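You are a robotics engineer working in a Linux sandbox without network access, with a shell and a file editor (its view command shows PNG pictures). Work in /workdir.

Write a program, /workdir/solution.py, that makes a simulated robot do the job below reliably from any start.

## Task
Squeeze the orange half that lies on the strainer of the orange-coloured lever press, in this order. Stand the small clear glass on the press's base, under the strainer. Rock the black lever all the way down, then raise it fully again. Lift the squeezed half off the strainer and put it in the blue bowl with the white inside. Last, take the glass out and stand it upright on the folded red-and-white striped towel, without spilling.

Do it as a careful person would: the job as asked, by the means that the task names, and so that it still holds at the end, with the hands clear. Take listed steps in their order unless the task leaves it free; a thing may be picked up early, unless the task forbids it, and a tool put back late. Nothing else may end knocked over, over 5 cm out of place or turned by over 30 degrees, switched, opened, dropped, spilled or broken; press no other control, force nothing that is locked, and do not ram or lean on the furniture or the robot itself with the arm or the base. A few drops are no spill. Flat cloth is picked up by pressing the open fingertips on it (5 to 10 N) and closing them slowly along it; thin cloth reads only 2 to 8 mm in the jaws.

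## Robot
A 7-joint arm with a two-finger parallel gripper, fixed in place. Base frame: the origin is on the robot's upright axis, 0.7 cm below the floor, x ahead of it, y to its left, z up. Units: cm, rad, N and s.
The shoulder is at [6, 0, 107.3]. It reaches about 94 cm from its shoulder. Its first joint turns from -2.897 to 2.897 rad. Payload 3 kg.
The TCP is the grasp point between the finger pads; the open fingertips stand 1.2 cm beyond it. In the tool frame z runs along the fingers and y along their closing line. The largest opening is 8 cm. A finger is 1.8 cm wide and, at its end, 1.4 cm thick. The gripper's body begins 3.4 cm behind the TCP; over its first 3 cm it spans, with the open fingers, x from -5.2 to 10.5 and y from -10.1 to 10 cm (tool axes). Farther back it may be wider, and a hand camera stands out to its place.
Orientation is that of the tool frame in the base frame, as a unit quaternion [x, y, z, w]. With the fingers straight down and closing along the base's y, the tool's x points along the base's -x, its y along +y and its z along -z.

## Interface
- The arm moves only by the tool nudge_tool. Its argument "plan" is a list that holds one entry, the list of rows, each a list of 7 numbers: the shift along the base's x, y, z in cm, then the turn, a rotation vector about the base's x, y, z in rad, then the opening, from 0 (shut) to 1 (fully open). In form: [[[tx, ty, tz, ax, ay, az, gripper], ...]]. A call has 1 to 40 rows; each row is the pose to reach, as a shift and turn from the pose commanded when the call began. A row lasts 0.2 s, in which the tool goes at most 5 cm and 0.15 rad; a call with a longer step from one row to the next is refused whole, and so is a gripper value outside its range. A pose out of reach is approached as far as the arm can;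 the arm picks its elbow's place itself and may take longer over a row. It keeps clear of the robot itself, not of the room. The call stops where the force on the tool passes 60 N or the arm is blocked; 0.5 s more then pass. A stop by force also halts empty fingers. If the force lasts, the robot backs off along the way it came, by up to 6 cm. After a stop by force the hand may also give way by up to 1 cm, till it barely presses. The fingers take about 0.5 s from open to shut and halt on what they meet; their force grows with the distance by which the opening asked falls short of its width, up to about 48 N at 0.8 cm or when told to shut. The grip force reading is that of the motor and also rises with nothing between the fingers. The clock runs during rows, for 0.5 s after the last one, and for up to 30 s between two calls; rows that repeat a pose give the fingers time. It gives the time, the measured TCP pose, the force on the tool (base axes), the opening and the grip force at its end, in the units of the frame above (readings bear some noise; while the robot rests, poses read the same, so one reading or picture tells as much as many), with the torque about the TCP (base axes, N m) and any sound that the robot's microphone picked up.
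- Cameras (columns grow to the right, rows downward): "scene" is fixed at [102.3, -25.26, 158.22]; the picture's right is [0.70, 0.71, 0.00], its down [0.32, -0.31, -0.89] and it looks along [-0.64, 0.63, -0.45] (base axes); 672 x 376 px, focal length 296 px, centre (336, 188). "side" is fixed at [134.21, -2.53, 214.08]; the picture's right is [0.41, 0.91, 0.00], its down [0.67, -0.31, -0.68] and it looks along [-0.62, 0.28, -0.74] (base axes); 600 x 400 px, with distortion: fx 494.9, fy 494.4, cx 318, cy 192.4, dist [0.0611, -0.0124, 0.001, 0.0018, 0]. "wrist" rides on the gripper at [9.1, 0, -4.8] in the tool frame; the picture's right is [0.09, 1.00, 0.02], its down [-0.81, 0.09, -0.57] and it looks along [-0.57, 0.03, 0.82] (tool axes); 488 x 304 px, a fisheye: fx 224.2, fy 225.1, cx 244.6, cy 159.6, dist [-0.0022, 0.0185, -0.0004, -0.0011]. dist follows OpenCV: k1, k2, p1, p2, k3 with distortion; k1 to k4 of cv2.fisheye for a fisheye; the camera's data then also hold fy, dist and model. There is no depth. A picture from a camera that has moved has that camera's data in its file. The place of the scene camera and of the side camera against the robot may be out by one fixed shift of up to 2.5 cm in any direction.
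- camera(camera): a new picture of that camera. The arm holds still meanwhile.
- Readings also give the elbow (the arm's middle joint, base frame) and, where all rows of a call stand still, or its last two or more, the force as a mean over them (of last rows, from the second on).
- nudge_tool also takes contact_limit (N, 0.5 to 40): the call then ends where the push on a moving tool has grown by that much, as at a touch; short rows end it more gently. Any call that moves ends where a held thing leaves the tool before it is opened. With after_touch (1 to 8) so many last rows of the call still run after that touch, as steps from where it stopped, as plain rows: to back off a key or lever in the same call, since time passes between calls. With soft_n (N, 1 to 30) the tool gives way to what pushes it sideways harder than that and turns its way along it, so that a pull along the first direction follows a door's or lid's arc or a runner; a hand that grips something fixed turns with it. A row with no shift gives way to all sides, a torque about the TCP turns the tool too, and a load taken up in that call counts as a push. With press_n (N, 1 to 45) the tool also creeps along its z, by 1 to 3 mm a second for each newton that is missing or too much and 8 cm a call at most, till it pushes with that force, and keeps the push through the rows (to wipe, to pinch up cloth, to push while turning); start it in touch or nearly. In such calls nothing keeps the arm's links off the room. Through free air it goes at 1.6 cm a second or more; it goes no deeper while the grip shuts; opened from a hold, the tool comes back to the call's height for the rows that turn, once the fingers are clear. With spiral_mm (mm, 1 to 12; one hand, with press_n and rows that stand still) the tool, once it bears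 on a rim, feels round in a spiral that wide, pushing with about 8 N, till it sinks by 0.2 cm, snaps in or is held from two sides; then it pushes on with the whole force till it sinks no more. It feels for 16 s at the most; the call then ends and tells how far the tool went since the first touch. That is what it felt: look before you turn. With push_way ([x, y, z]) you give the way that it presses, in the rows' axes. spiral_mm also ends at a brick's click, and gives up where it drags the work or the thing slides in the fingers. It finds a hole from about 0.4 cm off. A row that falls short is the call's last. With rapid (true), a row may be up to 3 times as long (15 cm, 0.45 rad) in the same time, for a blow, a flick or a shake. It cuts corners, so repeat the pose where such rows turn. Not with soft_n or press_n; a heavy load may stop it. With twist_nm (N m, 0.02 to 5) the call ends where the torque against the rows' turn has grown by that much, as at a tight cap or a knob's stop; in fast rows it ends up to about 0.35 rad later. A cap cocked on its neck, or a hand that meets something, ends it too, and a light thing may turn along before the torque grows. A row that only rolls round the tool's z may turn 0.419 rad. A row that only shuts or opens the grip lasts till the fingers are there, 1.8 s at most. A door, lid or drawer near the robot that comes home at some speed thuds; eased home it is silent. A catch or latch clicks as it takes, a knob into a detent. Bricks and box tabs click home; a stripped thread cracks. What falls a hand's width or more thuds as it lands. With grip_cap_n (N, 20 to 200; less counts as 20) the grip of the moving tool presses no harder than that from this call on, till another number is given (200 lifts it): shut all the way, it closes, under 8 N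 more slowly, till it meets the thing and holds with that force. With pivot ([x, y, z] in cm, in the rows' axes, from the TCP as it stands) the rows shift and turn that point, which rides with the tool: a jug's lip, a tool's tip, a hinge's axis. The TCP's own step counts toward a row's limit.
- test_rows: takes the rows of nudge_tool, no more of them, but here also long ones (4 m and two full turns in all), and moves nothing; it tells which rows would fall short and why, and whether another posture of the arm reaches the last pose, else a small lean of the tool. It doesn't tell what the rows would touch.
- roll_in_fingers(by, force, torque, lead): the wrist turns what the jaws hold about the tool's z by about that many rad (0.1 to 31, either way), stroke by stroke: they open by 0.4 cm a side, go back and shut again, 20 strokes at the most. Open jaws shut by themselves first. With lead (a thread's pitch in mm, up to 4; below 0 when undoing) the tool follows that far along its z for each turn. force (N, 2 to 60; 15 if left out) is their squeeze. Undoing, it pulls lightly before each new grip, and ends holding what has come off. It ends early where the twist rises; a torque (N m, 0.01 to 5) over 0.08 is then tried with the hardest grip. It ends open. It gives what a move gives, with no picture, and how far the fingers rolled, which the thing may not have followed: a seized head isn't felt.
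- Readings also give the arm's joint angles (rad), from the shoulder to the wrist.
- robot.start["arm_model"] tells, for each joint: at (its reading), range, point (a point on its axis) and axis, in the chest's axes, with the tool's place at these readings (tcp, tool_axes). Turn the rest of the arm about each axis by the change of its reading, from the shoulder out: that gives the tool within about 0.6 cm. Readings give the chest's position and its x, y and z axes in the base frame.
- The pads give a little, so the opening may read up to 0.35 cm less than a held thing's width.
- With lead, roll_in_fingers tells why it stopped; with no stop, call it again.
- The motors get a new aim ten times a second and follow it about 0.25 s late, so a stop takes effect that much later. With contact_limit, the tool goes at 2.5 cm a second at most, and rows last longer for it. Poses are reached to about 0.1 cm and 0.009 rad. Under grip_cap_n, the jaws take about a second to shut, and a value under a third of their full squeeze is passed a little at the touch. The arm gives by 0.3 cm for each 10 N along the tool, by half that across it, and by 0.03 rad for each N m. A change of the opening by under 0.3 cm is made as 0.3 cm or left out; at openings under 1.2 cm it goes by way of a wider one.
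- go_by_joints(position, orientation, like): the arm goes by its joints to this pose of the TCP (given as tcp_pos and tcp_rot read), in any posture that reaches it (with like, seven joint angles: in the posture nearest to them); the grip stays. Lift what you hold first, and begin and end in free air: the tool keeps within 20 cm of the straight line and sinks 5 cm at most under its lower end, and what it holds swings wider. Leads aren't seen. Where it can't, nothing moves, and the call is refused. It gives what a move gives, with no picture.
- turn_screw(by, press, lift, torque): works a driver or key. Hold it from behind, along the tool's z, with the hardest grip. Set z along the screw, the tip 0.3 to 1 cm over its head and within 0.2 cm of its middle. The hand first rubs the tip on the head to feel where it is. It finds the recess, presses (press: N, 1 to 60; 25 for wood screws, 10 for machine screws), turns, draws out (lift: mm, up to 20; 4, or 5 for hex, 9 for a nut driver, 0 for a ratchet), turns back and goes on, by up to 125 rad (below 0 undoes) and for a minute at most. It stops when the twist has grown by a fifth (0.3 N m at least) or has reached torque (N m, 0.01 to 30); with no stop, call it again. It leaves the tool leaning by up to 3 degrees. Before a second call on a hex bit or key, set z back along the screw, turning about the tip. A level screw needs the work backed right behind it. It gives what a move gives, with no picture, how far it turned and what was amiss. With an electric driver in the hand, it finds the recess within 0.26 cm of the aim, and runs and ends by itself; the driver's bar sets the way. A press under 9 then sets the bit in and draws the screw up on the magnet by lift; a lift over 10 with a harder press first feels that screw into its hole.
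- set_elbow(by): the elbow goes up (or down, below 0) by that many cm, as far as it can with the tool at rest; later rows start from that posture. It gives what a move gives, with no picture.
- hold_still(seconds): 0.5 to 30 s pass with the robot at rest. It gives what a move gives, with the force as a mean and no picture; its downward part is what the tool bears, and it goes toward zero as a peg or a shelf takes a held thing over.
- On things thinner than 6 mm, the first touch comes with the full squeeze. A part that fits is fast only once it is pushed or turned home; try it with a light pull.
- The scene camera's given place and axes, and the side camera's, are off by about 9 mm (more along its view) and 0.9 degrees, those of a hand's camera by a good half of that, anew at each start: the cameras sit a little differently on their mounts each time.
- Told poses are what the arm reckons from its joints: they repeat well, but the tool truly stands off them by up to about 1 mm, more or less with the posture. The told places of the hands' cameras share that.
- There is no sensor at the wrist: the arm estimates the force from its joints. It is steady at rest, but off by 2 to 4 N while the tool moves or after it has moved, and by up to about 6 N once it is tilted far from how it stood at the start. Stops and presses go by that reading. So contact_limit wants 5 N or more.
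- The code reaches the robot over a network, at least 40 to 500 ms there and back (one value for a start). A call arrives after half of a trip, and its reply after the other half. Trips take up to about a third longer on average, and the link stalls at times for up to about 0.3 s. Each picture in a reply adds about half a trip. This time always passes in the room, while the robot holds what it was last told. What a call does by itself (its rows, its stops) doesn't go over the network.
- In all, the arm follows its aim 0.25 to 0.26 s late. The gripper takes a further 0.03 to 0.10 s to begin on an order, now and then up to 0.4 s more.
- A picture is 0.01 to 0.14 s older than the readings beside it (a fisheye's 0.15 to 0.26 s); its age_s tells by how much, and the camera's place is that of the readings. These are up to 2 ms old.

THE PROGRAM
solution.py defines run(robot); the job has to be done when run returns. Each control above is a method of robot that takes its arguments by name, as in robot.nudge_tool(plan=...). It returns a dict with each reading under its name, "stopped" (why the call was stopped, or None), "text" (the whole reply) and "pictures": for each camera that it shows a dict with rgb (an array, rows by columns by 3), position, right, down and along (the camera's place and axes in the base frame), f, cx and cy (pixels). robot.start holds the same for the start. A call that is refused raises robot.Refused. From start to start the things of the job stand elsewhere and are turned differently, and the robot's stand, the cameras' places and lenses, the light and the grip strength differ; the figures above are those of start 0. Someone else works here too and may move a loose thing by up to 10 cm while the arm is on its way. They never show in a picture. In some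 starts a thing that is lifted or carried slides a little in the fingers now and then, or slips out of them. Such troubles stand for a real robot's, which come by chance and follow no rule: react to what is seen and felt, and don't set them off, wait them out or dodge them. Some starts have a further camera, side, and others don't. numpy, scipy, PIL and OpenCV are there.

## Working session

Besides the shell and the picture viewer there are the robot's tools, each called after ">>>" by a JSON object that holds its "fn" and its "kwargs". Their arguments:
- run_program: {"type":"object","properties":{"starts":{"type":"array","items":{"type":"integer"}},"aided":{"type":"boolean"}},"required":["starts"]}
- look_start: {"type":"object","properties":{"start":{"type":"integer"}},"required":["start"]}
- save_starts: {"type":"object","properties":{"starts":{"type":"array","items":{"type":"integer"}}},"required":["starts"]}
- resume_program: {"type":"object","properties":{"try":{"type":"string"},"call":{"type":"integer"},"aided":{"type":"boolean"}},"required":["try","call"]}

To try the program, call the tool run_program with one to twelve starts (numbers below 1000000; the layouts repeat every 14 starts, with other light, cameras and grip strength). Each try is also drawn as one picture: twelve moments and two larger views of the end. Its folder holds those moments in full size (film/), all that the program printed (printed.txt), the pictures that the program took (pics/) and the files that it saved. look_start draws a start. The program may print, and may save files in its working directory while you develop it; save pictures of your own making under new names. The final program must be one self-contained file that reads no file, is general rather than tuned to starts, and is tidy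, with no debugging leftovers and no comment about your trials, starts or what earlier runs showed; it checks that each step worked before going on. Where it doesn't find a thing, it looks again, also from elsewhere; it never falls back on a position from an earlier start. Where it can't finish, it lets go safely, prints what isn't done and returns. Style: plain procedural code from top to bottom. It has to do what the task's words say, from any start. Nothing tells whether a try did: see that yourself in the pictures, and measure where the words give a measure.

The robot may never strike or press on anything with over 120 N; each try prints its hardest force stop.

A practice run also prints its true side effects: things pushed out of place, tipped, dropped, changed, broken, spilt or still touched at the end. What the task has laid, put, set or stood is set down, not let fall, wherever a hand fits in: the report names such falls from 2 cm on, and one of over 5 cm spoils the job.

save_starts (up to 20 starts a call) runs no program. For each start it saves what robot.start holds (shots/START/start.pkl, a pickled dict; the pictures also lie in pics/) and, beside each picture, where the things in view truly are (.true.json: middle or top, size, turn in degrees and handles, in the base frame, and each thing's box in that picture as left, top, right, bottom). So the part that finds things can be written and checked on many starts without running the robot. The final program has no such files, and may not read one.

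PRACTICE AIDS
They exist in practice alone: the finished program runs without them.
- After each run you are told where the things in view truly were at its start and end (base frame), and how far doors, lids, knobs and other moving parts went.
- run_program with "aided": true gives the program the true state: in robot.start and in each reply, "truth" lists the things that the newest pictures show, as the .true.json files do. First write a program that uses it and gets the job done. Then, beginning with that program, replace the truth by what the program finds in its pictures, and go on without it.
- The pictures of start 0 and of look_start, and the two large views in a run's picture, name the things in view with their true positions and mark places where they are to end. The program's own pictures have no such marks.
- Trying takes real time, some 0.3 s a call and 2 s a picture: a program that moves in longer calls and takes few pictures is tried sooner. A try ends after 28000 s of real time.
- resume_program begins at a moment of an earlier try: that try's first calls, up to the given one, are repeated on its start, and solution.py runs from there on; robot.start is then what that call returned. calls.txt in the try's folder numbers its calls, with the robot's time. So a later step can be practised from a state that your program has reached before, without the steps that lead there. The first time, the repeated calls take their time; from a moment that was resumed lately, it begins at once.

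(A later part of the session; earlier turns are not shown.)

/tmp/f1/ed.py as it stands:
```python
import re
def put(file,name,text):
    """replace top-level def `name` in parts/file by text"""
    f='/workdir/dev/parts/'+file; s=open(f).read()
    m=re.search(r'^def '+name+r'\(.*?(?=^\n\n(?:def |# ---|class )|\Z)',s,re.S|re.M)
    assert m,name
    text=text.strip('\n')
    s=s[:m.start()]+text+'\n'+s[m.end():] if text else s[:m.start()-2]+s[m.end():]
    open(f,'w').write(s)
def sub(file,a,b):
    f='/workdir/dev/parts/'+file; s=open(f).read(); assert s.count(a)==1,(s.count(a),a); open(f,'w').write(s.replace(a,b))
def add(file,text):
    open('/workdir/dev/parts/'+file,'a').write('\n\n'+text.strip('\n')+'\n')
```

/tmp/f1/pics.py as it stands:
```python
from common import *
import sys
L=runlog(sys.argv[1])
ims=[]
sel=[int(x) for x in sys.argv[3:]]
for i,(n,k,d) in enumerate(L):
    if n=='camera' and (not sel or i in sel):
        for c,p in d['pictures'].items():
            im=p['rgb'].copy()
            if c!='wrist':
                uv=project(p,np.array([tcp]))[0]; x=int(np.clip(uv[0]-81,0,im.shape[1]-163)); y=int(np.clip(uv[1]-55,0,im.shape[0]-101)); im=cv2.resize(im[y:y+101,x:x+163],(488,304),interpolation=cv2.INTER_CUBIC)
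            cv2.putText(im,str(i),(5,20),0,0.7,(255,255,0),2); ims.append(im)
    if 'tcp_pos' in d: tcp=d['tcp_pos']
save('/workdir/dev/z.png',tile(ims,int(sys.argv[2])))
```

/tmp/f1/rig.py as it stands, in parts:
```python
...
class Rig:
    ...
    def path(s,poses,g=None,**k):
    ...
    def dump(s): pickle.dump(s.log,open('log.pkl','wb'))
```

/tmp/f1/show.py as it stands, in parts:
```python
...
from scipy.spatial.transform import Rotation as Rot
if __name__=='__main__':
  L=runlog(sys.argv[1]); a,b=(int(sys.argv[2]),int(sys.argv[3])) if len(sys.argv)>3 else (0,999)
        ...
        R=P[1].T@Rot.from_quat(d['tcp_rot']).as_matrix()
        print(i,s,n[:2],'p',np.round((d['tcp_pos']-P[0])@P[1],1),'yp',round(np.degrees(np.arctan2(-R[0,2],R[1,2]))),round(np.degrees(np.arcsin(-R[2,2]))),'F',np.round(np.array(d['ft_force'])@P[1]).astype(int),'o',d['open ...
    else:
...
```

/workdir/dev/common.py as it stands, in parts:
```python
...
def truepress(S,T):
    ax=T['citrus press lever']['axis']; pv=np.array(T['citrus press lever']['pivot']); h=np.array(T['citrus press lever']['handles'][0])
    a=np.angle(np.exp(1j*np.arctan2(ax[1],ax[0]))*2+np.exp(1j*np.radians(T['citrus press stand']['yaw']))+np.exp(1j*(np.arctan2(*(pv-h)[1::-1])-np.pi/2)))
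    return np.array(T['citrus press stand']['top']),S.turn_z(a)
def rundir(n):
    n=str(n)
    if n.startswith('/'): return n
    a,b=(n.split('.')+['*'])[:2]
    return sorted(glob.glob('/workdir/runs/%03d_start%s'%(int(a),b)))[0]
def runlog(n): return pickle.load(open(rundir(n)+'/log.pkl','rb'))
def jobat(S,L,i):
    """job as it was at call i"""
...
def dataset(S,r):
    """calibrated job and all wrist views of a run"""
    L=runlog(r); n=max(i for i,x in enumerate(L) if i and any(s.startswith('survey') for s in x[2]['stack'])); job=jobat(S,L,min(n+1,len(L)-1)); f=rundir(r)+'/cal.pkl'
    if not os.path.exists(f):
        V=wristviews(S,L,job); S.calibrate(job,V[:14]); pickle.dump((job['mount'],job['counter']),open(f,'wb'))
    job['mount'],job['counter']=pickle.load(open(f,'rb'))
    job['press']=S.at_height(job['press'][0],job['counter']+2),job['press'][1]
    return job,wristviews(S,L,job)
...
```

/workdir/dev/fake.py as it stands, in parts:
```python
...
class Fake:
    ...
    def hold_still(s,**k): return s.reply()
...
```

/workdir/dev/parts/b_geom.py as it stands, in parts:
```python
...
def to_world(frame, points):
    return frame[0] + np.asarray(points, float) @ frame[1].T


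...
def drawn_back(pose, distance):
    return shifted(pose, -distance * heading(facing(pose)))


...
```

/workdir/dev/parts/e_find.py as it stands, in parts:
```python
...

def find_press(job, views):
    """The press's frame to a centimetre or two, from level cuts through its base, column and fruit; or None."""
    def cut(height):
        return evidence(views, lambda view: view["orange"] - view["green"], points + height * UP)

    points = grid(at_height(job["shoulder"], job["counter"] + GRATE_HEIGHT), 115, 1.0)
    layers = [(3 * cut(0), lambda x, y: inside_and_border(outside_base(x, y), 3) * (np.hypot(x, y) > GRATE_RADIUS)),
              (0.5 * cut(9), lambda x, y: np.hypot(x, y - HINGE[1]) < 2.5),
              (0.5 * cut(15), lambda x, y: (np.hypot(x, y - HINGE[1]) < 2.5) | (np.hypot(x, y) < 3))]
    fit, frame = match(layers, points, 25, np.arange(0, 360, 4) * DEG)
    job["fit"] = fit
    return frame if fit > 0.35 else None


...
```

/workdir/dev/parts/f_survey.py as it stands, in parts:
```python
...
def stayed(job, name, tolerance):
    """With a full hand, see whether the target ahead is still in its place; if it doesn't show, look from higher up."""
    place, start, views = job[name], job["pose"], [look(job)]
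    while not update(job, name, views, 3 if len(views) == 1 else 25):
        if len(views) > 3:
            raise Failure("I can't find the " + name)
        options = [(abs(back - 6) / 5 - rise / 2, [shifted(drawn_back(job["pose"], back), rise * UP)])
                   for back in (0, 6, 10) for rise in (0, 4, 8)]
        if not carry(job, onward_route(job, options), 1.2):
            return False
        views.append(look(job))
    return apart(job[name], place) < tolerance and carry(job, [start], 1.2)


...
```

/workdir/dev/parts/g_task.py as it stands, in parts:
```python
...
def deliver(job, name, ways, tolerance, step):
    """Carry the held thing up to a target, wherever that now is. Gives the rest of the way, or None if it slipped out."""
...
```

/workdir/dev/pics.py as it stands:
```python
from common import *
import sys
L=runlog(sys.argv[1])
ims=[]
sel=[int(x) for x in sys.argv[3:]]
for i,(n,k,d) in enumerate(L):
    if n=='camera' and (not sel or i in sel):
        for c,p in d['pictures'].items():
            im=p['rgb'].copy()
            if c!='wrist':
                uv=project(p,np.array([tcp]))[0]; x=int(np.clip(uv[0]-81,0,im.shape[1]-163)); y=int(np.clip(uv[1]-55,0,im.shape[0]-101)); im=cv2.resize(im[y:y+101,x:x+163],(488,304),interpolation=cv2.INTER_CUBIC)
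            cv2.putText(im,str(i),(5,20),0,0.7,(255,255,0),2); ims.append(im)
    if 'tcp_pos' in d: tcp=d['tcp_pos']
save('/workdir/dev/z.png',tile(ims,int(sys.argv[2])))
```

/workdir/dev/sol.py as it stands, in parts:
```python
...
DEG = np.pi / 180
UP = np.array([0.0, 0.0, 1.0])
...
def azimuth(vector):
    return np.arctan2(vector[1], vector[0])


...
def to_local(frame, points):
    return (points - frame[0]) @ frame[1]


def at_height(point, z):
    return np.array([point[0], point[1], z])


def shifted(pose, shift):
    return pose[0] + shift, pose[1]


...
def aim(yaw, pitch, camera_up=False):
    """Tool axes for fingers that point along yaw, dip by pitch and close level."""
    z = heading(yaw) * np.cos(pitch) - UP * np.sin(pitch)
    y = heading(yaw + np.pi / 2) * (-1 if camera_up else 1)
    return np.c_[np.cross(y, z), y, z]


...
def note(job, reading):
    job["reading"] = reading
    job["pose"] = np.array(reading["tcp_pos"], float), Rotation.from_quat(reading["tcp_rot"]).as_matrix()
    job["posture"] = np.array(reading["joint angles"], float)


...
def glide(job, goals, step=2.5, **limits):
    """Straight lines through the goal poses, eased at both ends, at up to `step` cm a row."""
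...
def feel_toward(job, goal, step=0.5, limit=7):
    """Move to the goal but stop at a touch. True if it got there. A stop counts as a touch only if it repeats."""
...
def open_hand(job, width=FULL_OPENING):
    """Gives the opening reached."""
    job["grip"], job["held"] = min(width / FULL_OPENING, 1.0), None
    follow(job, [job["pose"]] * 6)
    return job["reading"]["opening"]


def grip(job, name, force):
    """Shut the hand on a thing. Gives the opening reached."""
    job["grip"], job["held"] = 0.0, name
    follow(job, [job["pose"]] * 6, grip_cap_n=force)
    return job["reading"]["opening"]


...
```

```bash
cd /workdir/dev; export OMP_NUM_THREADS=1 OPENBLAS_NUM_THREADS=1; cat > rep.py <<'E'
"""rep.py RUN[.START].. : finds (fit/err) per try, and odd stops"""
from common import *
import sys,re
def dirs(a):
    p=a.split('.'); return sorted(glob.glob('/workdir/runs/%03d_start%s'%(int(p[0]),p[1] if len(p)>1 else '*')),key=lambda s:int(s.split('start')[-1]))
def fm(x): return '-' if x is None else ','.join(('%.2f'%v).replace('0.','.',abs(v)<1) for v in np.ravel(x))
if __name__=='__main__':
  for a in sys.argv[1:]:
    for D in dirs(a):
        L=runlog(D); print('==',D.split('/')[-1],end=''); last=None
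        for i,(n,k,d) in enumerate(L[1:],1):
            st=[x.split(':')[0] for x in d['stack'] if x[0]!='<']
            if st and st[0]!=last: last=st[0]; print('\n ',last[:18],i,end=': ')
            s=d['stopped']
            if s and 'changed by as much' not in s: print(f'[{i} {s[:70]}]',end=' ')
            for f,nv,fit,e,x,t in d.get('finds',[]):
                if f=='find_press' and nv<4 and x is not None: continue
                fit=None if fit is None else np.ravel(fit)[f=='calibrate' and 1 or 0]
                print(f"{f.replace('find_','')[:3]}{nv if nv>1 else ''}:{fm(fit)}/{fm(e)}",end=' ')
        print()
E
python3 rep.py 11; python3 show.py 11.14 92 112 | cut -c1-250
```

```text
== 011_start14
  survey 1: 92 put_orang:1170>deliver:924 nu p [ 17.6 -32.8   8.9] yp -72 64 F [2 1 0] o 6.12 
93 put_orang:1170>deliver:924 cam wrist  juice [-0.   0.1  4.4]t0 orange[ 17.2 -32.9   8.4]t21
94 put_orang:1170>deliver:924 nu p [ 11.9 -34.6  16.9] yp -72 64 F [ 1  3 -1] o 6.12 
95 put_orang:1170>deliver:924 cam wrist  juice [-0.   0.1  4.4]t0 orange[ 11.6 -34.8  16.4]t21
96 put_orang:1170>deliver:924 nu p [ 17.  -32.9   9.7] yp -72 64 F [0 1 0] o 0.0 in row 10: the held thing left the tool
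97 put_orang:1170>deliver:924 ho p [ 17.  -32.9   9.8] yp -72 64 F [2 2 2] o 0.0 
98 put_orang:1185>lose_oran:1146 nu p [ 17.  -32.9   9.8] yp -72 64 F [2 2 2] o 4.0 
99 put_orang:1185>lose_oran:1147 nu p [ 17. -33.  13.] yp -72 64 F [0 2 0] o 4.0 
100 put_orang:1185>lose_oran:1148 nu p [ 17.  -32.9  13. ] yp -72 64 F [0 2 0] o 7.99 
101 put_orang:1185>lose_oran:1149 go p [  9.3 -35.5  21.6] yp 51 90 F [-1  0 -1] o 7.99 
102 put_orang:1185>lose_oran:1149 nu p [  9.3 -35.5  21.5] yp -160 90 F [0 0 1] o 7.99 
103 put_orang:1185>lose_oran:1149 cam wrist  juice [-0.   0.1  4.4]t0 orange[ 18.  -32.8   0.3]t0
104 put_orang:1185>lose_oran:1149 go p [  6.4 -29.7  22.4] yp -108 85 F [ 2 -1  0] o 7.99 
105 put_orang:1185>lose_oran:1149 nu p [  6.4 -29.7  22.4] yp -108 85 F [ 0 -1  1] o 7.99 
106 put_orang:1185>lose_oran:1149 cam wrist  juice [-0.   0.1  4.4]t0 orange[ 18.  -32.8   0.3]t0
107 put_orang:1185>lose_oran:1149 go p [  8.6 -34.7  18.5] yp -157 89 F [1 1 0] o 7.99 
108 put_orang:1185>lose_oran:1149 go p [ 10.3 -41.8  22.4] yp -36 85 F [-1  2  0] o 7.99 
109 put_orang:1185>lose_oran:1149 nu p [ 10.3 -41.8  22.3] yp -36 85 F [ 0  1 -1] o 7.99 
110 put_orang:1185>lose_oran:1149 cam wrist  juice [-0.   0.1  4.4]t0 orange[ 18.  -32.8   0.3]t0
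111 stand_gla:1031>pick_up_g:989 go p [ 13.4 -31.5  23.2] yp -112 32 F [1 1 1] o 7.99 
112 stand_gla:1031>pick_up_g:989 go p [  3.4 -16.1  22.5] yp -89 16 F [1 2 1] o 7.99 Traceback (most recent call last):
  File "/workdir/dev/rep.py", line 19, in <module>
    print(f"{f.replace('find_','')[:3]}{nv if nv>1 else ''}:{fm(fit)}/{fm(e)}",end=' ')
                                                             ~~^^^^^
  File "/workdir/dev/rep.py", line 6, in fm
    def fm(x): return '-' if x is None else ','.join(('%.2f'%v).replace('0.','.',abs(v)<1) for v in np.ravel(x))
                                            ~~~~~~~~^^^^^^^^^^^^^^^^^^^^^^^^^^^^^^^^^^^^^^^^^^^^^^^^^^^^^^^^^^^^
  File "/workdir/dev/rep.py", line 6, in <genexpr>
    def fm(x): return '-' if x is None else ','.join(('%.2f'%v).replace('0.','.',abs(v)<1) for v in np.ravel(x))
                                                     ~~~~~~~~~~~~~~~~~~^^^^^^^^^^^^^^^^^^^
TypeError: 'numpy.bool' object cannot be interpreted as an integer
```

```bash
cd /workdir/dev; export OMP_NUM_THREADS=1 OPENBLAS_NUM_THREADS=1; sed -i "s/abs(v)<1)/int(abs(v)<1))/" rep.py; python3 rep.py 11; python3 show.py 11.14 84 92 | cut -c1-250; python3 - <<'E'
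from common import *
L=runlog('11.14')
for i in range(86,98): print(i,L[i][2].get('t'),L[i][2].get('grasp_force'),L[i][2].get('opening'))
print(L[96][2]['text'][:900])
E
```

```text
== 011_start14
  survey 1: cal9:.02/.00 pre9:1.04/.41,-1.88 fit9:.59/.06,-.53 tow9:.88/1.25 bow9:.47/.32 gla9:.68/.06,-.05 ora9:.79/.24 
  stand_glass_under_ 35: gla:.63/.06 gla:.59/.11 gla:.60/.14 gla:.67/.08 fit:.38/.18,-2.03 gla3:.60/.12 
  rock_lever 60: gla:.31/- 
  put_orange_in_bowl 81: bow:.09/- bow2:.70/.09 [96 stopped in row 10: the held thing left the tool; the commanded pose is] ora3:.95/.27 
  stand_glass_on_tow 111: gla:.54/.18 gla:.56/.14 gla:.63/.18 gla:.54/.16 tow:.10/- tow2:.87/.09 tow:.10/- tow2:.86/.32 gla3:.70/.19 tow3:.71/.09 
== 011_start17
  survey 1: cal9:.03/.05 pre9:1.06/.28,-4.70 fit9:.58/.24,-.35 tow9:.93/.57 bow9:.50/.52 gla9:.59/.16,-.05 ora9:.80/.48 
  stand_glass_under_ 30: gla:.65/.23 gla:.67/.20 gla:.71/.21 gla:.71/.25 fit:.38/.10,-.80 gla3:.57/.21 
  rock_lever 55: gla:.50/.18 
  put_orange_in_bowl 77: bow:.09/- bow2:.74/.36 ora:.66/.05 
  stand_glass_on_tow 98: gla:.46/.17 gla:.58/.17 gla:.59/.19 gla:.57/.15 tow:.10/- tow2:.91/.21 gla3:.74/.26 tow3:.78/.29 
== 011_start18
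  survey 1: cal9:.03/.06 pre9:1.10/.36,-2.89 fit9:.54/.19,-.49 tow9:.88/.87 bow9:.48/.25 gla9:.69/.10,-.05 ora9:.71/.89 
  stand_glass_under_ 30: gla:.81/.03 gla:.55/2.07 gla2:.16/- gla2:.59/.08 gla:.75/.06 gla:.74/.01 gla:.77/.03 gla:.75/.02 fit:.44/.14,-.79 gla3:.65/.12 
  rock_lever 65: gla:.56/.10 
  put_orange_in_bowl 86: bow:.10/- bow2:.79/.25 ora:.36/- ora3:.50/.44 
  stand_glass_on_tow 117: gla:.46/.21 gla:.60/.10 gla:.66/.08 gla:.52/.06 tow:.10/- tow2:.90/.03 gla3:.74/.20 tow3:.81/.03 
== 011_start26
  survey 1: [33 REFUSED go_by_joints it found no way there; nothing moved] cal9:.02/.10 pre9:1.09/.42,-2.85 fit9:.63/.04,-.00 tow9:.91/.99 bow9:.63/.26 gla9:.69/.11,-.05 ora9:.89/.13 
  stand_glass_under_ 39: gla:.67/.13 gla:.62/.04 gla:.63/.11 gla:.73/.16 fit:.34/.12,-2.55 gla3:.58/.19 
  rock_lever 66: gla:.45/.09 
  put_orange_in_bowl 88: bow:.08/- bow2:.84/.26 ora:.83/.20 
  stand_glass_on_tow 110: gla:.52/.18 gla:.54/.18 gla:.58/.14 gla:.61/.15 tow:.09/- tow2:.88/.34 gla3:.66/.24 tow3:.76/.34 
84 put_orang:1170>pick_up_o:1162 nu p [ 0.   0.4 17.2] yp 0 45 F [1 0 1] o 7.99 
85 put_orang:1170>pick_up_o:1163 nu p [ 0.   0.3 15.3] yp 0 45 F [1 1 1] o 7.99 in row 17: TOUCH
86 put_orang:1170>pick_up_o:1163 nu p [ 0.   0.3 15.3] yp 0 45 F [2 0 0] o 7.99 in row 4: TOUCH
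87 put_orang:1170>pick_up_o:1164 nu p [ 0.   0.3 15.4] yp 0 45 F [1 1 0] o 7.99 
88 put_orang:1170>pick_up_o:1165 nu p [ 0.   0.4 15.4] yp 0 45 F [4 1 1] o 6.19 
89 put_orang:1170>pick_up_o:1166 nu p [-0.   0.3 17.2] yp 0 45 F [ 1  2 -2] o 6.19 
90 put_orang:1170>pick_up_o:1166 nu p [  0.  -10.6  17.3] yp 0 45 F [ 1  1 -1] o 6.19 
91 put_orang:1170>deliver:924 nu p [ 11.9 -34.6  15. ] yp -72 64 F [1 1 1] o 6.12 
92 put_orang:1170>deliver:924 nu p [ 17.6 -32.8   8.9] yp -72 64 F [2 1 0] o 6.12 
86 191.7 0.1 7.99
87 193.1 0.1 7.99
88 195.4 28.8 6.19
89 196.8 28.6 6.19
90 200.1 28.8 6.19
91 204.9 26.4 6.12
92 207.4 26.1 6.12
93 None None None
94 211.3 25.6 6.12
95 None None None
96 214.5 19.6 0.0
97 216.3 20.1 0.0
t: 214.5
tcp_pos: [75.45, 29.71, 103.84]
tcp_rot: [-0.195, 0.955, 0.045, 0.219]
ft_force: [0.2, 1.1, 0.0]
torque: [-0.07, -0.16, -0.18]
opening: 0.0
grasp_force: 19.6
joint angles: [-0.049, 0.529, 0.527, 1.642, -0.421, 0.609, 0.251]
elbow: [28.31, 3.11, 131.01]
joints allow a turn about the tool's z of: [2.618, -4.189]
chest position: [0.0, 0.0, 107.32]
chest axes: [[1.0, 0.0, -0.0001], [0.0, 1.0, 0.0], [0.0001, 0.0, 1.0]]
stopped in row 10: the held thing left the tool; the commanded pose is now the measured one
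```

```bash
cd /workdir/dev; export OMP_NUM_THREADS=1 OPENBLAS_NUM_THREADS=1; cat > t28.py <<'E'
from common import *
import sys
from scipy.spatial.transform import Rotation as Rot
from rep import dirs
for a in sys.argv[1:]:
  for D in dirs(a):
    L=runlog(D); o=[]; sz=None
    for i,(n,k,d) in enumerate(L[1:],1):
        st=' '.join(d['stack'])
        if 'tcp_pos' in d: p=np.array(d['tcp_pos']); R=Rot.from_quat(d['tcp_rot']).as_matrix(); op=d['opening']
        if 'put_orange' in st and n!='camera' and 'plan' in k and k['plan'][0][0][6]==0: o.append(f"{d['opening']}/{d['grasp_force']:.0f}")
        if 'put_orange' in st and n=='camera' and 4<op<7.5:
            for t in d.get('truth',[]):
                if t['name']=='orange half': o.append(str(((t['centre']-p)@R).round(1))+f"t{t['tilt']}"); sz=t['size']
    print(D[-11:],sz,*o)
E
python3 t28.py 10 11; python3 pics.py 11.14 2 93 95
```

```text
/010_start1 [7.2, 7.2, 3.5] 6.22/29 6.22/30 6.22/29 6.22/29 [0.3 0.1 0.4]t19 6.22/29 [0.3 0.2 0.4]t19 6.22/29
/010_start2 [7.2, 7.2, 3.5] 6.17/30 6.17/30 6.17/30 6.17/31 [0.4 0.  0.3]t19 6.17/30 [0.4 0.  0.3]t19 6.17/30
/010_start3 [7.2, 7.2, 3.5] 6.16/27 6.16/27 6.16/26 6.16/27 [0.3 0.1 0.3]t19 6.16/27 [ 0.3 -0.   0.3]t19 6.16/27
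/010_start4 [7.2, 7.2, 3.5] 6.23/28 6.23/29 6.23/29 6.23/28 [0.4 0.  0.2]t11 6.23/29 [0.3 0.  0.3]t11 6.23/29
/010_start6 [7.2, 7.2, 3.5] 6.21/28 6.21/27 6.21/28 6.21/28 [0.4 0.  0.5]t19 6.21/27 [0.4 0.1 0.5]t19 6.21/27
/010_start7 [7.2, 7.2, 3.5] 6.27/25 6.27/26 6.27/26 6.24/26 [0.3 0.  0.3]t11 6.24/25 [ 0.3 -0.   0.4]t11 6.24/25
/010_start8 None
/010_start9 [7.2, 7.2, 3.5] 6.3/24 6.3/24 6.3/24 6.3/24 [0.3 0.  0.3]t27 5.95/24 [ 0.8 -0.   0.5]t30 5.92/24 5.92/24
010_start10 [7.2, 7.2, 3.5] 6.23/26 6.23/27 6.23/27 6.23/27 [0.4 0.  0.3]t19 6.23/27 [0.4 0.  0.3]t19 6.23/27
010_start11 [7.2, 7.2, 3.5] 6.2/26 6.2/26 6.2/26 6.2/26 [ 0.3 -0.   0.3]t26 6.2/26 [0.4 0.1 0.3]t26 6.2/26
010_start12 None
010_start13 [7.2, 7.2, 3.5] 6.21/27 6.21/26 5.84/24 5.84/25 [ 1.  -0.2  0.4]t21 5.84/24 [ 0.9 -0.2  0.4]t21 5.84/25
011_start14 [7.2, 7.2, 3.5] 6.19/29 6.19/29 6.19/29 6.12/26 6.12/26 [0.6 0.  0.3]t21 6.12/26 [ 0.6 -0.   0.3]t21 0.0/20
011_start17 [7.2, 7.2, 3.5] 6.25/25 6.25/24 6.25/25 6.25/26 6.25/25 [ 0.3 -0.   0.3]t19 6.25/26 [0.3 0.  0.2]t19 6.25/25 6.25/25
011_start18 [7.2, 7.2, 3.5] 6.17/28 6.17/29 6.17/28 6.17/28 6.17/28 [0.4 0.  0.2]t11 6.17/28 [0.5 0.  0.2]t11 6.17/28 6.17/28
011_start26 [7.2, 7.2, 3.5] 6.24/29 6.24/29 6.24/30 6.24/29 6.24/29 [ 0.3 -0.1  0.3]t19 6.24/29 [0.3 0.  0.3]t19 6.24/29 6.24/28
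```

View /workdir/dev/z.png

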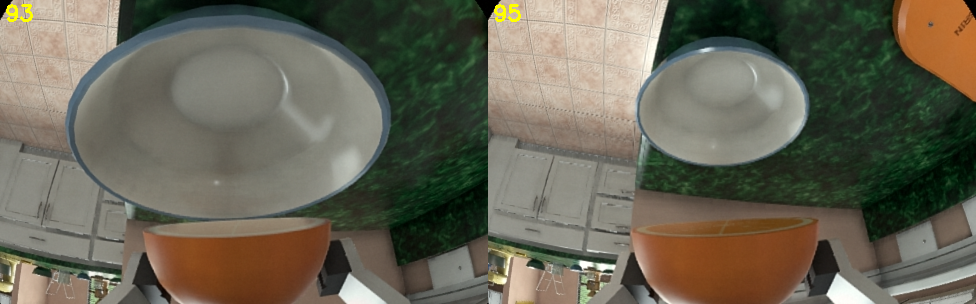

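```bash
cd /workdir/dev; export OMP_NUM_THREADS=1 OPENBLAS_NUM_THREADS=1; python3 - <<'E'
from ed import *
sub('f_survey.py','3 if len(views) == 1 else 25','25')
E
./build.sh
cat > exp.py <<'E'
import sys; sys.path.insert(0,'/workdir/dev')
from common import *
import sol as S, harness
from sol import *
def setup(robot,run,i):
    L=runlog(run); job=jobat(S,L,i); r=harness.Rec(robot); job['robot']=r; job['held']=None; job['grate']=job['press'][0]; job['false alarms']=0; note(job,robot.start); return job,r
def st(job,tag=''):
    d=job['reading']; print(tag,'t',d['t'],to_local(job['press'],job['pose'][0]).round(2),'o',d['opening'],d['grasp_force'],'F',(np.array(d['ft_force'])@job['press'][1]).round(),(d['stopped'] or '')[:45])
def tr(job,r,n='orange half'):
    r.camera(camera='wrist'); t=r.T[n]; print('   ',n,to_local(job['press'],np.array(t['centre'])).round(2),'tool',to_local(job['pose'],np.array(t['centre'])).round(2),'tilt',t['tilt'])
def done(r): pickle.dump(r.log,open('log.pkl','wb'))
E
cat > ../solution.py <<'E'
import sys
sys.path.insert(0,'/workdir/dev')
from exp import *
def run(robot):
    job,r=setup(robot,'11.14',84)
    for swing,pitch,w in ((0,45,7.4),(0,45,7.0),(0,45,6.6),(18,45,8),(18,45,7.0),(0,52,6.9),(0,35,6.9)):
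        over=at_height(job['orange'],job['grate'][2]+16.5),aim(azimuth(job['press'][1][:,1])+swing*DEG,pitch*DEG)
        feel_toward(job,over); open_hand(job,w)
        feel_toward(job,shifted(over,-2.6*UP),.15,6); st(job,f'{swing} {pitch} {w} touch')
        grip(job,'orange',20); st(job,'  shut'); tr(job,r)
        open_hand(job,w); glide(job,[over],.5); open_hand(job)
    done(r)
E
```

```text
(no output)
```

>>> {"fn": "resume_program", "kwargs": {"try": "011_start14", "call": 84, "aided": true}}

```text
start 14: the program ran to its end; ended at 311 s after 63 calls; force stops 0; side effects: the hand isn't clear of orange half; picture: runs/012_start14/film.png
truly, at the start (base frame, cm): juice glass middle [19.5, 40.1, 96.5], turned -15.0 degrees; citrus press stand top [55.4, 60.9, 94.1], turned 6.0 degrees; citrus press lever middle [55.3, 62.0, 124.8], turned to -62.0 degrees (shut -62.0, open 0.0); orange half middle [55.4, 61.2, 109.0], turned 96.0 degrees; cereal bowl middle [76.3, 29.8, 95.1], turned -45.0 degrees; folded tea towel middle [21.7, 74.6, 92.9], turned -128.0 degrees
truly, at the end (base frame, cm): juice glass middle [55.4, 61.0, 98.5], turned 34.0 degrees; citrus press stand top [55.3, 60.8, 94.1], turned 5.0 degrees; citrus press lever middle [55.2, 61.9, 124.8], turned to -62.0 degrees (shut -62.0, open 0.0); orange half middle [55.3, 61.3, 109.0], turned 95.0 degrees; cereal bowl middle [76.3, 29.8, 95.1], turned -45.0 degrees; folded tea towel middle [21.7, 74.6, 92.9], turned -128.0 degrees; citrus press middle [55.9, 55.1, 103.5], turned 5.0 degrees; flatware drawer middle [66.5, 46.1, 74.8], slid to 0.0 (shut 0.0, open 44.0)
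truly, parts that move: citrus press lever turns from -62 (shut) to 0 (open) degrees: -62 at the start, -62 to -0 on the way, -62 at the end; dishwasher start button slides from 0 (shut) to 3 (open) mm: -0 at the start, -0 to -0 on the way, -0 at the end; flatware drawer slides from 0 (shut) to 440 (open) mm: 0 at the start, 0 to 0 on the way, 0 at the end; dishwasher cycle button slides from 0 (shut) to 3 (open) mm: -0 at the start, -0 to -0 on the way, -0 at the end
0 45 7.4 touch t 194.8 [-0.03  0.3  15.32] o 7.4 0.0 F [2. 1. 1.] stopped in row 3: the force on the tool chang
  shut t 197.4 [-0.03  0.3  15.32] o 6.34 18.4 F [2. 1. 1.] 
    orange half [-0.03  0.18 15.  ] tool [0.31 0.   0.14] tilt 0
0 45 7.0 touch t 212.5 [-0.03  0.34 15.33] o 7.0 0.1 F [ 1. -0.  1.] stopped in row 4: the force on the tool chang
  shut t 214.9 [-0.    0.31 15.33] o 6.35 16.8 F [ 0. -2.  2.] 
    orange half [-0.03  0.18 15.  ] tool [0.32 0.03 0.14] tilt 0
0 45 6.6 touch t 230.0 [-0.    0.3  15.39] o 6.53 4.6 F [0. 0. 2.] stopped in row 4: the force on the tool chang
  shut t 232.1 [-0.07  0.36 15.34] o 6.32 16.5 F [1. 0. 1.] 
    orange half [-0.13  0.19 14.9 ] tool [0.43 0.07 0.19] tilt 0
18 45 8 touch t 248.0 [-0.01  0.34 15.33] o 7.99 0.0 F [ 3. -0.  2.] stopped in row 3: the force on the tool chang
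  shut t 250.6 [-0.01  0.35 15.34] o 6.37 15.6 F [2. 1. 0.] 
    orange half [-0.02  0.28 14.9 ] tool [0.35 0.04 0.27] tilt 0
18 45 7.0 touch t 265.5 [ 0.03  0.31 15.32] o 6.97 0.1 F [ 1. -1.  0.] stopped in row 4: the force on the tool chang
  shut t 267.9 [ 0.    0.36 15.32] o 6.37 16.5 F [ 1. -1.  0.] 
    orange half [-0.01  0.38 15.  ] tool [0.21 0.01 0.24] tilt 0
0 52 6.9 touch t 283.4 [-0.    0.32 15.34] o 6.89 0.1 F [1. 1. 1.] stopped in row 4: the force on the tool chang
  shut t 285.7 [ 0.07  0.31 15.36] o 6.44 16.1 F [2. 0. 0.] 
    orange half [-0.01  0.38 15.  ] tool [0.17 0.08 0.33] tilt 0
0 35 6.9 touch t 301.3 [-0.04  0.35 15.26] o 6.89 0.0 F [ 0. -1. -0.] stopped in row 4: the force on the tool chang
  shut t 303.7 [-0.05  0.36 15.26] o 6.34 18.0 F [ 2. -0.  2.] 
    orange half [-0.11  0.39 15.  ] tool [0.2  0.07 0.17] tilt 0
```

```bash
cd /workdir/dev; cat > ../solution.py <<'E'
import sys
sys.path.insert(0,'/workdir/dev')
from exp import *
def run(robot):
    job,r=setup(robot,'11.14',84)
    P=lambda z,y=0:(to_world(job['press'],[0,.35+y,z]),aim(azimuth(job['press'][1][:,1]),45*DEG))
    for z in (16.9,16.6,16.3,16.0,15.7,15.4):
        glide(job,[P(z)],.5); grip(job,'orange',20); st(job,'shut'); open_hand(job)
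    for force in (30,20,200):
        glide(job,[P(15.35)],.5); grip(job,'orange',force); st(job,f'force {force}'); last=job['reading']['opening']
        for k in range(36):
            glide(job,[P(17.6,-.7*(k%2))],.25)
            if abs(job['reading']['opening']-last)>.015: st(job,f' {k}'); tr(job,r); last=job['reading']['opening']
            if last<4: break
        else: feel_toward(job,P(15.3),.2)
        st(job,' end'); open_hand(job)
    done(r)
E
```

```text
(no output)
```

>>> {"fn": "resume_program", "kwargs": {"try": "011_start14", "call": 84, "aided": true}}

```text
start 14: the program ran to its end; ended at 442 s after 140 calls; force stops 0; side effects: citrus press is still touched; picture: runs/013_start14/film.png
truly, at the start (base frame, cm): juice glass middle [19.5, 40.1, 96.5], turned -15.0 degrees; citrus press stand top [55.4, 60.9, 94.1], turned 6.0 degrees; citrus press lever middle [55.3, 62.0, 124.8], turned to -62.0 degrees (shut -62.0, open 0.0); orange half middle [55.4, 61.2, 109.0], turned 96.0 degrees; cereal bowl middle [76.3, 29.8, 95.1], turned -45.0 degrees; folded tea towel middle [21.7, 74.6, 92.9], turned -128.0 degrees
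truly, at the end (base frame, cm): juice glass middle [55.4, 61.0, 98.5], turned 34.0 degrees; citrus press stand top [55.3, 60.8, 94.1], turned 5.0 degrees; citrus press lever middle [55.2, 61.9, 124.8], turned to -62.0 degrees (shut -62.0, open 0.0); orange half middle [55.4, 61.0, 109.0], turned 95.0 degrees; cereal bowl middle [76.3, 29.8, 95.1], turned -45.0 degrees; folded tea towel middle [21.7, 74.6, 92.9], turned -128.0 degrees; citrus press middle [55.9, 55.1, 103.5], turned 5.0 degrees; flatware drawer middle [66.5, 46.1, 74.8], slid to 0.0 (shut 0.0, open 44.0)
truly, parts that move: citrus press lever turns from -62 (shut) to 0 (open) degrees: -62 at the start, -62 to -62 on the way, -62 at the end; flatware drawer slides from 0 (shut) to 440 (open) mm: 0 at the start, 0 to 0 on the way, 0 at the end
shut t 190.0 [ 0.02  0.36 16.89] o 5.26 16.8 F [2. 1. 1.] 
shut t 196.4 [-0.03  0.25 16.52] o 5.69 16.1 F [1. 0. 0.] 
shut t 202.7 [ 0.    0.37 16.32] o 5.89 16.2 F [3. 1. 2.] 
shut t 208.8 [ 0.    0.37 15.89] o 6.05 18.1 F [2. 0. 1.] 
shut t 215.2 [-0.05  0.29 15.72] o 6.14 18.3 F [ 2. -0.  1.] 
shut t 221.2 [ 0.06  0.4  15.39] o 6.28 17.4 F [1. 1. 1.] 
force 30 t 227.0 [-0.03  0.31 15.35] o 6.23 28.1 F [3. 1. 0.] 
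 8 t 243.7 [-0.03  0.37 17.57] o 6.1 24.4 F [ 1. -1. -2.] 
    orange half [-0.03  0.18 16.9 ] tool [0.61 0.   0.34] tilt 2
 end t 295.1 [ 0.04  0.25 15.71] o 6.1 25.1 F [ 1. -1.  2.] stopped in row 4: the force on the tool chang
force 20 t 301.3 [ 0.03  0.32 15.35] o 6.28 17.1 F [ 1. -1. -1.] 
 end t 368.0 [ 0.05  0.31 15.41] o 6.28 16.4 F [3. 1. 1.] 
force 200 t 373.9 [-0.06  0.37 15.32] o 6.21 28.1 F [ 2.  0. -0.] 
 end t 439.8 [-0.02  0.32 15.33] o 6.21 28.0 F [ 1. -3.  1.]
```

```bash
cd /workdir/dev; cat > ../solution.py <<'E'
import sys
sys.path.insert(0,'/workdir/dev')
from exp import *
def run(robot):
    job,r=setup(robot,'11.14',94); job['grip']=0.; last=job['reading']['opening']; st(job,'begin')
    def chk(tag):
        nonlocal last
        if abs(job['reading']['opening']-last)>.015: st(job,tag); tr(job,r); last=job['reading']['opening']
        return last>4
    for k in range(10):
        note(job,r.hold_still(seconds=2))
        if not chk(f'hold {k}'): return done(r)
    A=job['pose']; B=shifted(drawn_back(A,-6),-8*UP)
    for k in range(12):
        for part in (.25,.5,.75,1):
            glide(job,[(A[0]+part*(B[0]-A[0]),A[1])],1.2)
            if not chk(f'move {k} {part}'): return done(r)
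        A,B=B,A
    st(job,'end'); done(r)
E
python3 - <<'E'
from common import *
for r in ('11.14','11.17','11.18','11.26'):
    L=runlog(r); print(r,[(k['grip_cap_n'],d['opening'],d['grasp_force']) for n,k,d in L if 'grip_cap_n' in k])
E
```

```text
11.14 [(200, 6.23, 28.5), (200, 2.59, 29.3), (30, 6.19, 28.8), (200, 6.1, 28.9)]
11.17 [(200, 6.03, 67.6), (200, 2.57, 67.6), (30, 6.25, 25.4), (200, 6.05, 67.2)]
11.18 [(200, 6.08, 29.1), (200, 2.6, 29.2), (30, 6.17, 28.4), (200, 6.03, 28.3)]
11.26 [(200, 6.16, 63.3), (200, 2.57, 63.0), (30, 6.24, 28.8), (200, 6.2, 62.3)]
```

>>> {"fn": "resume_program", "kwargs": {"try": "011_start14", "call": 94, "aided": true}}

```text
start 14: the program ran to its end; ended at 334 s after 58 calls; force stops 0; side effects: orange half was dropped, not set down; orange half was let fall 7 cm into its place; picture: runs/014_start14/film.png
truly, at the start (base frame, cm): juice glass middle [19.5, 40.1, 96.5], turned -15.0 degrees; citrus press stand top [55.4, 60.9, 94.1], turned 6.0 degrees; citrus press lever middle [55.3, 62.0, 124.8], turned to -62.0 degrees (shut -62.0, open 0.0); orange half middle [55.4, 61.2, 109.0], turned 96.0 degrees; cereal bowl middle [76.3, 29.8, 95.1], turned -45.0 degrees; folded tea towel middle [21.7, 74.6, 92.9], turned -128.0 degrees
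truly, at the end (base frame, cm): juice glass middle [55.4, 61.0, 98.5], turned 34.0 degrees; citrus press stand top [55.3, 60.8, 94.1], turned 5.0 degrees; citrus press lever middle [55.2, 61.9, 124.8], turned to -62.0 degrees (shut -62.0, open 0.0); orange half middle [75.0, 31.0, 94.4], turned 63.0 degrees; cereal bowl middle [76.2, 29.8, 95.1], turned -45.0 degrees; folded tea towel middle [21.7, 74.6, 92.9], turned -128.0 degrees; flatware drawer middle [66.5, 46.1, 74.8], slid to 0.0 (shut 0.0, open 44.0); citrus press middle [55.9, 55.1, 103.5], turned 5.0 degrees
truly, parts that move: citrus press lever turns from -62 (shut) to 0 (open) degrees: -62 at the start, -62 to -62 on the way, -62 at the end; flatware drawer slides from 0 (shut) to 440 (open) mm: 0 at the start, 0 to 0 on the way, 0 at the end
begin t 211.3 [ 11.88 -34.59  17.01] o 5.78 26.7 F [ 1.  2. -2.] 
move 4 0.75 t 279.3 [ 16.18 -33.18  10.98] o 5.67 24.0 F [1. 1. 0.] 
    orange half [ 15.2  -33.39   9.9 ] tool [1.36 0.1  0.54] tilt 21
move 6 1 t 298.5 [ 17.62 -32.64   8.98] o 5.65 23.0 F [0. 0. 0.] 
    orange half [ 16.55 -32.91   7.9 ] tool [1.46 0.07 0.49] tilt 20
move 11 0.25 t 333.6 [ 16.85 -32.98  10.01] o 0.0 22.3 F [1. 1. 0.] stopped in row 3: the held thing left the too
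    orange half [ 16.48 -31.6    0.4 ] tool [4.15 1.38 8.67] tilt 175
```

```bash
cd /workdir/dev; export OMP_NUM_THREADS=1 OPENBLAS_NUM_THREADS=1; cat > t29.py <<'E'
from common import *
import sys
from scipy.spatial.transform import Rotation as Rot
from rep import dirs
for a in sys.argv[1:]:
  for D in dirs(a):
    L=runlog(D); o=[]; lo=None; lp=None
    for i,(n,k,d) in enumerate(L[1:],1):
        st=' '.join(d['stack'])
        if 'tcp_pos' in d: p=np.array(d['tcp_pos']); R=Rot.from_quat(d['tcp_rot']).as_matrix(); op=d['opening']
        if 'stand_glass' in st and 'plan' in k and k['plan'][0][0][6]==0:
            if 'grip_cap_n' in k: o.append(f"| {d['grasp_force']:.0f}N"); t0=d['t']; lo=None
            if lo is None or abs(lo-op)>.011: o.append(f"{op}@{d['t']-t0:.0f}s"); lo=op
        if 'stand_glass' in st and n=='camera' and 4<op<7.5:
            for t in d.get('truth',[]):
                if t['name']=='juice glass':
                    q=(t['centre']-p)@R
                    if lp is None or np.abs(q-lp).max()>.15 or t['tilt']>1: o.append(str(q.round(1))+f"t{t['tilt']}"); lp=q
    print(D[-11:],*o)
E
python3 t29.py 10 11
```

```text
/010_start1 | 51N 6.08@0s [-2.9 -0.2  1. ]t0 | 52N 5.91@0s [-3.1 -0.2  1.1]t0
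/010_start2 | 33N 5.94@0s [-2.9  0.   0.9]t0 | 33N 5.96@0s
/010_start3 | 38N 6.03@0s [-2.6  0.   1. ]t0 | 38N 6.03@0s
/010_start4 | 62N 5.89@0s [-2.6  0.   0.9]t0
/010_start6 | 36N 5.76@0s [-2.9  0.   0.9]t0 | 36N 5.72@0s
/010_start7 | 58N 5.76@0s [-2.8 -0.   1. ]t0 | 58N 5.76@0s
/010_start8 | 27N 6.2@0s [-2.5 -0.   1.1]t0
/010_start9 | 39N 6.18@0s [-2.3 -0.   0.9]t0 | 39N 6.14@0s 6.05@14s [-2.2  0.   1.1]t1
010_start10 | 37N 6.05@0s [-2.3  0.   0.9]t0 5.98@7s | 37N 6.01@0s
010_start11 | 57N 6.71@0s [-2.6 -0.1  1.2]t0 [-2.5  0.1  1.2]t0 | 56N 6.53@0s
010_start12
010_start13 | 41N 6.25@0s [-2.3 -0.   1. ]t0 | 41N 6.06@0s
011_start14 | 28N 6.23@0s 6.1@8s [-2.9 -0.   1.1]t1 6.07@14s | 29N 6.1@0s 6.01@6s [-2.4 -0.   0.9]t1
011_start17 | 68N 6.03@0s [-2.8  0.   1.1]t0 | 67N 6.05@0s 6.03@13s [-2.6 -0.1  1.1]t2 [-2.6 -0.1  1. ]t2 [-2.6 -0.   1. ]t2
011_start18 | 29N 6.08@0s [-2.8 -0.   1. ]t0 | 28N 6.03@0s
011_start26 | 63N 6.16@0s [-2.6  0.   1.1]t0 | 62N 6.2@0s
```

```bash
cd /workdir/dev; cat > ../solution.py <<'E'
import sys
sys.path.insert(0,'/workdir/dev')
from exp import *
def run(robot):
    job,r=setup(robot,'11.14',84)
    P=lambda z,y=0.35,x=0:(to_world(job['press'],[x,y,z]),aim(azimuth(job['press'][1][:,1]),45*DEG))
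    glide(job,[P(15.4)],.5); grip(job,'orange',30); st(job,'grip')
    glide(job,[P(16.4),P(16.4,-3.9)],.7); st(job,'drawn'); tr(job,r)
    feel_toward(job,P(15.2,-3.9),.15,6); st(job,'rest'); tr(job,r)
    open_hand(job); st(job,'open'); tr(job,r); r.camera(camera='scene')
    glide(job,[shifted(job['pose'],0*UP),P(16,-4.4)],.5)
    feel_toward(job,P(14.2,-4.4),.15,6); st(job,'down'); tr(job,r)
    grip(job,'orange',30); st(job,'grip'); tr(job,r); last=job['reading']['opening']
    glide(job,[P(16.5,-4.4),P(16.5,-12),P(12,-14)],1)
    for k in range(40):
        glide(job,[P(12,-14,7*(-1)**k)],1.8)
        if abs(job['reading']['opening']-last)>.015 or k%8==0: st(job,f' {k}'); tr(job,r); last=job['reading']['opening']
        if last<4: break
    done(r)
E
```

```text
(no output)
```

>>> {"fn": "resume_program", "kwargs": {"try": "011_start14", "call": 84, "aided": true}}

```text
start 14: the program ran to its end; ended at 341 s after 64 calls; force stops 0; side effects: orange half is still touched; picture: runs/015_start14/film.png
truly, at the start (base frame, cm): juice glass middle [19.5, 40.1, 96.5], turned -15.0 degrees; citrus press stand top [55.4, 60.9, 94.1], turned 6.0 degrees; citrus press lever middle [55.3, 62.0, 124.8], turned to -62.0 degrees (shut -62.0, open 0.0); orange half middle [55.4, 61.2, 109.0], turned 96.0 degrees; cereal bowl middle [76.3, 29.8, 95.1], turned -45.0 degrees; folded tea towel middle [21.7, 74.6, 92.9], turned -128.0 degrees
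truly, at the end (base frame, cm): juice glass middle [55.4, 61.0, 98.5], turned 34.0 degrees; citrus press stand top [55.3, 60.8, 94.1], turned 5.0 degrees; citrus press lever middle [55.2, 61.9, 124.8], turned to -62.0 degrees (shut -62.0, open 0.0); orange half middle [50.0, 46.4, 107.0], turned 89.0 degrees; cereal bowl middle [76.3, 29.8, 95.1], turned -45.0 degrees; folded tea towel middle [21.7, 74.6, 92.9], turned -128.0 degrees; citrus press middle [55.9, 55.1, 103.5], turned 5.0 degrees; flatware drawer middle [66.5, 46.1, 74.8], slid to 0.0 (shut 0.0, open 44.0); dishwasher start button middle [25.6, 25.5, 81.7], slid to -0.0 (shut 0.0, open 0.3)
truly, parts that move: citrus press lever turns from -62 (shut) to 0 (open) degrees: -62 at the start, -62 to -62 on the way, -62 at the end; flatware drawer slides from 0 (shut) to 440 (open) mm: 0 at the start, 0 to 0 on the way, 0 at the end; dishwasher start button slides from 0 (shut) to 3 (open) mm: -0 at the start, -0 to -0 on the way, -0 at the end
grip t 190.0 [ 0.02  0.25 15.37] o 6.21 28.3 F [2. 1. 1.] 
drawn t 192.9 [-0.03 -3.82 16.41] o 6.21 29.2 F [ 1.  2. -0.] 
    orange half [-0.02 -3.94 16.  ] tool [ 0.37 -0.01  0.21] tilt 1
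rest t 197.4 [ 0.02 -3.9  15.97] o 6.19 28.8 F [ 3. -0.  1.] stopped in row 3: the force on the tool chang
    orange half [-0.02 -3.94 15.5 ] tool [0.36 0.03 0.31] tilt 1
open t 200.3 [ 0.02 -3.9  15.97] o 7.99 0.1 F [ 3. -0.  1.] 
    orange half [-0.03 -4.04 15.5 ] tool [0.43 0.04 0.24] tilt 0
down t 206.5 [-0.02 -4.42 14.22] o 7.99 0.0 F [2. 1. 1.] 
    orange half [-0.03 -4.04 15.5 ] tool [-1.17  0.01 -0.64] tilt 0
grip t 209.2 [-0.04 -4.46 14.15] o 6.62 28.0 F [2. 0. 1.] 
    orange half [-0.03 -4.04 15.5 ] tool [-1.25 -0.01 -0.66] tilt 0
 0 t 216.4 [  6.99 -14.01  11.93] o 6.61 27.0 F [-0.  0. -1.] 
    orange half [  7.01 -13.64  13.3 ] tool [-1.23 -0.01 -0.7 ] tilt 1
 4 t 229.4 [  6.94 -13.98  12.05] o 6.59 26.9 F [ 2. -0. -1.] 
    orange half [  7.   -13.74  13.4 ] tool [-1.13 -0.07 -0.78] tilt 2
 7 t 239.1 [ -7.   -13.96  11.95] o 6.57 26.2 F [2. 0. 0.] 
    orange half [ -6.87 -13.84  13.1 ] tool [-0.89 -0.13 -0.73] tilt 5
 8 t 242.8 [  7.03 -13.99  12.06] o 6.57 26.3 F [ 2. -1. -0.] 
    orange half [  7.09 -13.85  13.2 ] tool [-0.91 -0.07 -0.7 ] tilt 4
 16 t 267.9 [  7.07 -14.01  12.02] o 6.57 26.3 F [ 0.  1. -2.] 
    orange half [  7.19 -13.86  13.1 ] tool [-0.87 -0.11 -0.66] tilt 5
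 24 t 293.1 [  7.01 -13.98  12.01] o 6.57 26.5 F [ 2.  2. -1.] 
    orange half [  7.1  -13.75  13.1 ] tool [-0.93 -0.09 -0.61] tilt 5
 32 t 318.2 [  6.97 -13.95  11.99] o 6.57 26.6 F [ 1.  0. -1.] 
    orange half [  7.1  -13.75  13.1 ] tool [-0.93 -0.13 -0.64] tilt 5
 36 t 330.9 [  6.95 -13.93  12.01] o 6.52 24.8 F [ 1.  0. -0.] 
    orange half [  7.19 -13.86  12.9 ] tool [-0.69 -0.24 -0.57] tilt 8
```

```bash
cd /workdir/dev; cat > ../solution.py <<'E'
import sys
sys.path.insert(0,'/workdir/dev')
from exp import *
def run(robot):
    job,r=setup(robot,'11.14',84)
    P=lambda z,y=0.35,x=0:(to_world(job['press'],[x,y,z]),aim(azimuth(job['press'][1][:,1]),45*DEG))
    glide(job,[P(15.4)],.5); grip(job,'orange',30)
    glide(job,[P(16.4),P(16.4,-3.5)],.7); feel_toward(job,P(15.2,-3.5),.15,6); open_hand(job); tr(job,r)
    feel_toward(job,P(14.85,-3.9),.15,6); grip(job,'orange',30); st(job,'grip'); tr(job,r)
    glide(job,[P(16.5,-4.4),P(17,-11)],1)
    rest=deliver(job,'bowl',ways_to_bowl,.6,1.8); tr(job,r); print('bowl err',job['bowl']-r.T['cereal bowl']['centre'],r.T['cereal bowl']['size']); B=at_height(r.T['cereal bowl']['centre'],job['counter'])
    h=lambda:round(job['pose'][0][2]-job['counter'],2); A=rest[0][1]
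    feel_toward(job,(B+1*UP,A),.3,6); print('held touch',h()); st(job); tr(job,r)
    glide(job,[shifted(job['pose'],.6*UP)],.5); open_hand(job,7.2); st(job); tr(job,r)
    for w in (7.2,7.6,8):
        glide(job,[(B+6*UP,A)],.5); open_hand(job,w); feel_toward(job,(B+1*UP,A),.3,6); print(w,'touch',h())
    glide(job,rest[1:],1.5); glide(job,[P(17,-11)]); 
    for w,ys in ((0,(-5.6,-5.2,-4.8,-4.4,-4,-3.6,-3.2,-2.6,-2,-1,0)),(6.6,(-2,-2.5,-3,-3.3,-3.6,-3.9,-4.2))):
        open_hand(job,w); o=[]
        for y in ys:
            glide(job,[P(16,y)],1); feel_toward(job,P(14,y),.15,6); o.append((y,round(float(to_local(job['press'],job['pose'][0])[2]),2))); glide(job,[P(16,y)],1)
        print(w,o)
    tr(job,r); print(to_local(job['press'],truepress(S,r.T)[0]))
    done(r)
E
```

```text
(no output)
```

>>> {"fn": "resume_program", "kwargs": {"try": "011_start14", "call": 84, "aided": true}}

```text
start 14: the program ran to its end; ended at 402 s after 110 calls; force stops 0; side effects: none; picture: runs/016_start14/film.png
truly, at the start (base frame, cm): juice glass middle [19.5, 40.1, 96.5], turned -15.0 degrees; citrus press stand top [55.4, 60.9, 94.1], turned 6.0 degrees; citrus press lever middle [55.3, 62.0, 124.8], turned to -62.0 degrees (shut -62.0, open 0.0); orange half middle [55.4, 61.2, 109.0], turned 96.0 degrees; cereal bowl middle [76.3, 29.8, 95.1], turned -45.0 degrees; folded tea towel middle [21.7, 74.6, 92.9], turned -128.0 degrees
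truly, at the end (base frame, cm): juice glass middle [55.4, 61.0, 98.5], turned 34.0 degrees; citrus press stand top [55.3, 60.8, 94.1], turned 5.0 degrees; citrus press lever middle [55.2, 61.9, 124.8], turned to -62.0 degrees (shut -62.0, open 0.0); orange half middle [76.3, 29.9, 94.4], turned 22.0 degrees; cereal bowl middle [76.3, 29.9, 95.1], turned -45.0 degrees; folded tea towel middle [21.7, 74.6, 92.9], turned -128.0 degrees; citrus press middle [55.9, 55.1, 103.5], turned 5.0 degrees; flatware drawer middle [66.5, 46.1, 74.8], slid to 0.0 (shut 0.0, open 44.0)
truly, parts that move: citrus press lever turns from -62 (shut) to 0 (open) degrees: -62 at the start, -62 to -62 on the way, -62 at the end; flatware drawer slides from 0 (shut) to 440 (open) mm: 0 at the start, 0 to 0 on the way, 0 at the end
    orange half [ 0.01 -3.64 15.5 ] tool [0.44 0.05 0.24] tilt 0
grip t 204.4 [-0.02 -3.93 14.85] o 6.61 28.8 F [ 1. -0.  0.] 
    orange half [-0.09 -3.63 15.5 ] tool [-0.67  0.08 -0.25] tilt 0
    orange half [ 17.99 -32.54   9.5 ] tool [-0.65  0.05 -0.2 ] tilt 20
bowl err [-0.08 -0.05 -3.  ] [15.0, 14.3, 5.9]
held touch 3.5
 t 224.2 [ 17.76 -32.92   1.5 ] o 6.59 27.7 F [0. 2. 2.] stopped in row 3: the force on the tool chang
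    orange half [ 18.18 -32.66   2.  ] tool [-0.66  0.12 -0.24] tilt 20
 t 228.6 [ 17.8  -32.96   2.07] o 7.18 0.0 F [0. 1. 1.] 
    orange half [ 17.87 -32.83   0.3 ] tool [0.69 0.1  1.63] tilt 0
7.2 touch 3.64
7.6 touch 3.82
8 touch 4.0
0 [(-5.6, 14.27), (-5.2, 14.68), (-4.8, 15.09), (-4.4, 15.12), (-4, 14.93), (-3.6, 14.72), (-3.2, 14.75), (-2.6, 14.72), (-2, 14.72), (-1, 14.71), (0, 14.73)]
6.6 [(-2, 15.35), (-2.5, 15.32), (-3, 15.32), (-3.3, 15.27), (-3.6, 15.07), (-3.9, 14.78), (-4.2, 14.44)]
    orange half [ 17.87 -32.83   0.3 ] tool [ 31.28 -17.9   -9.29] tilt 0
[-0.16 -0.11 -0.  ]
```

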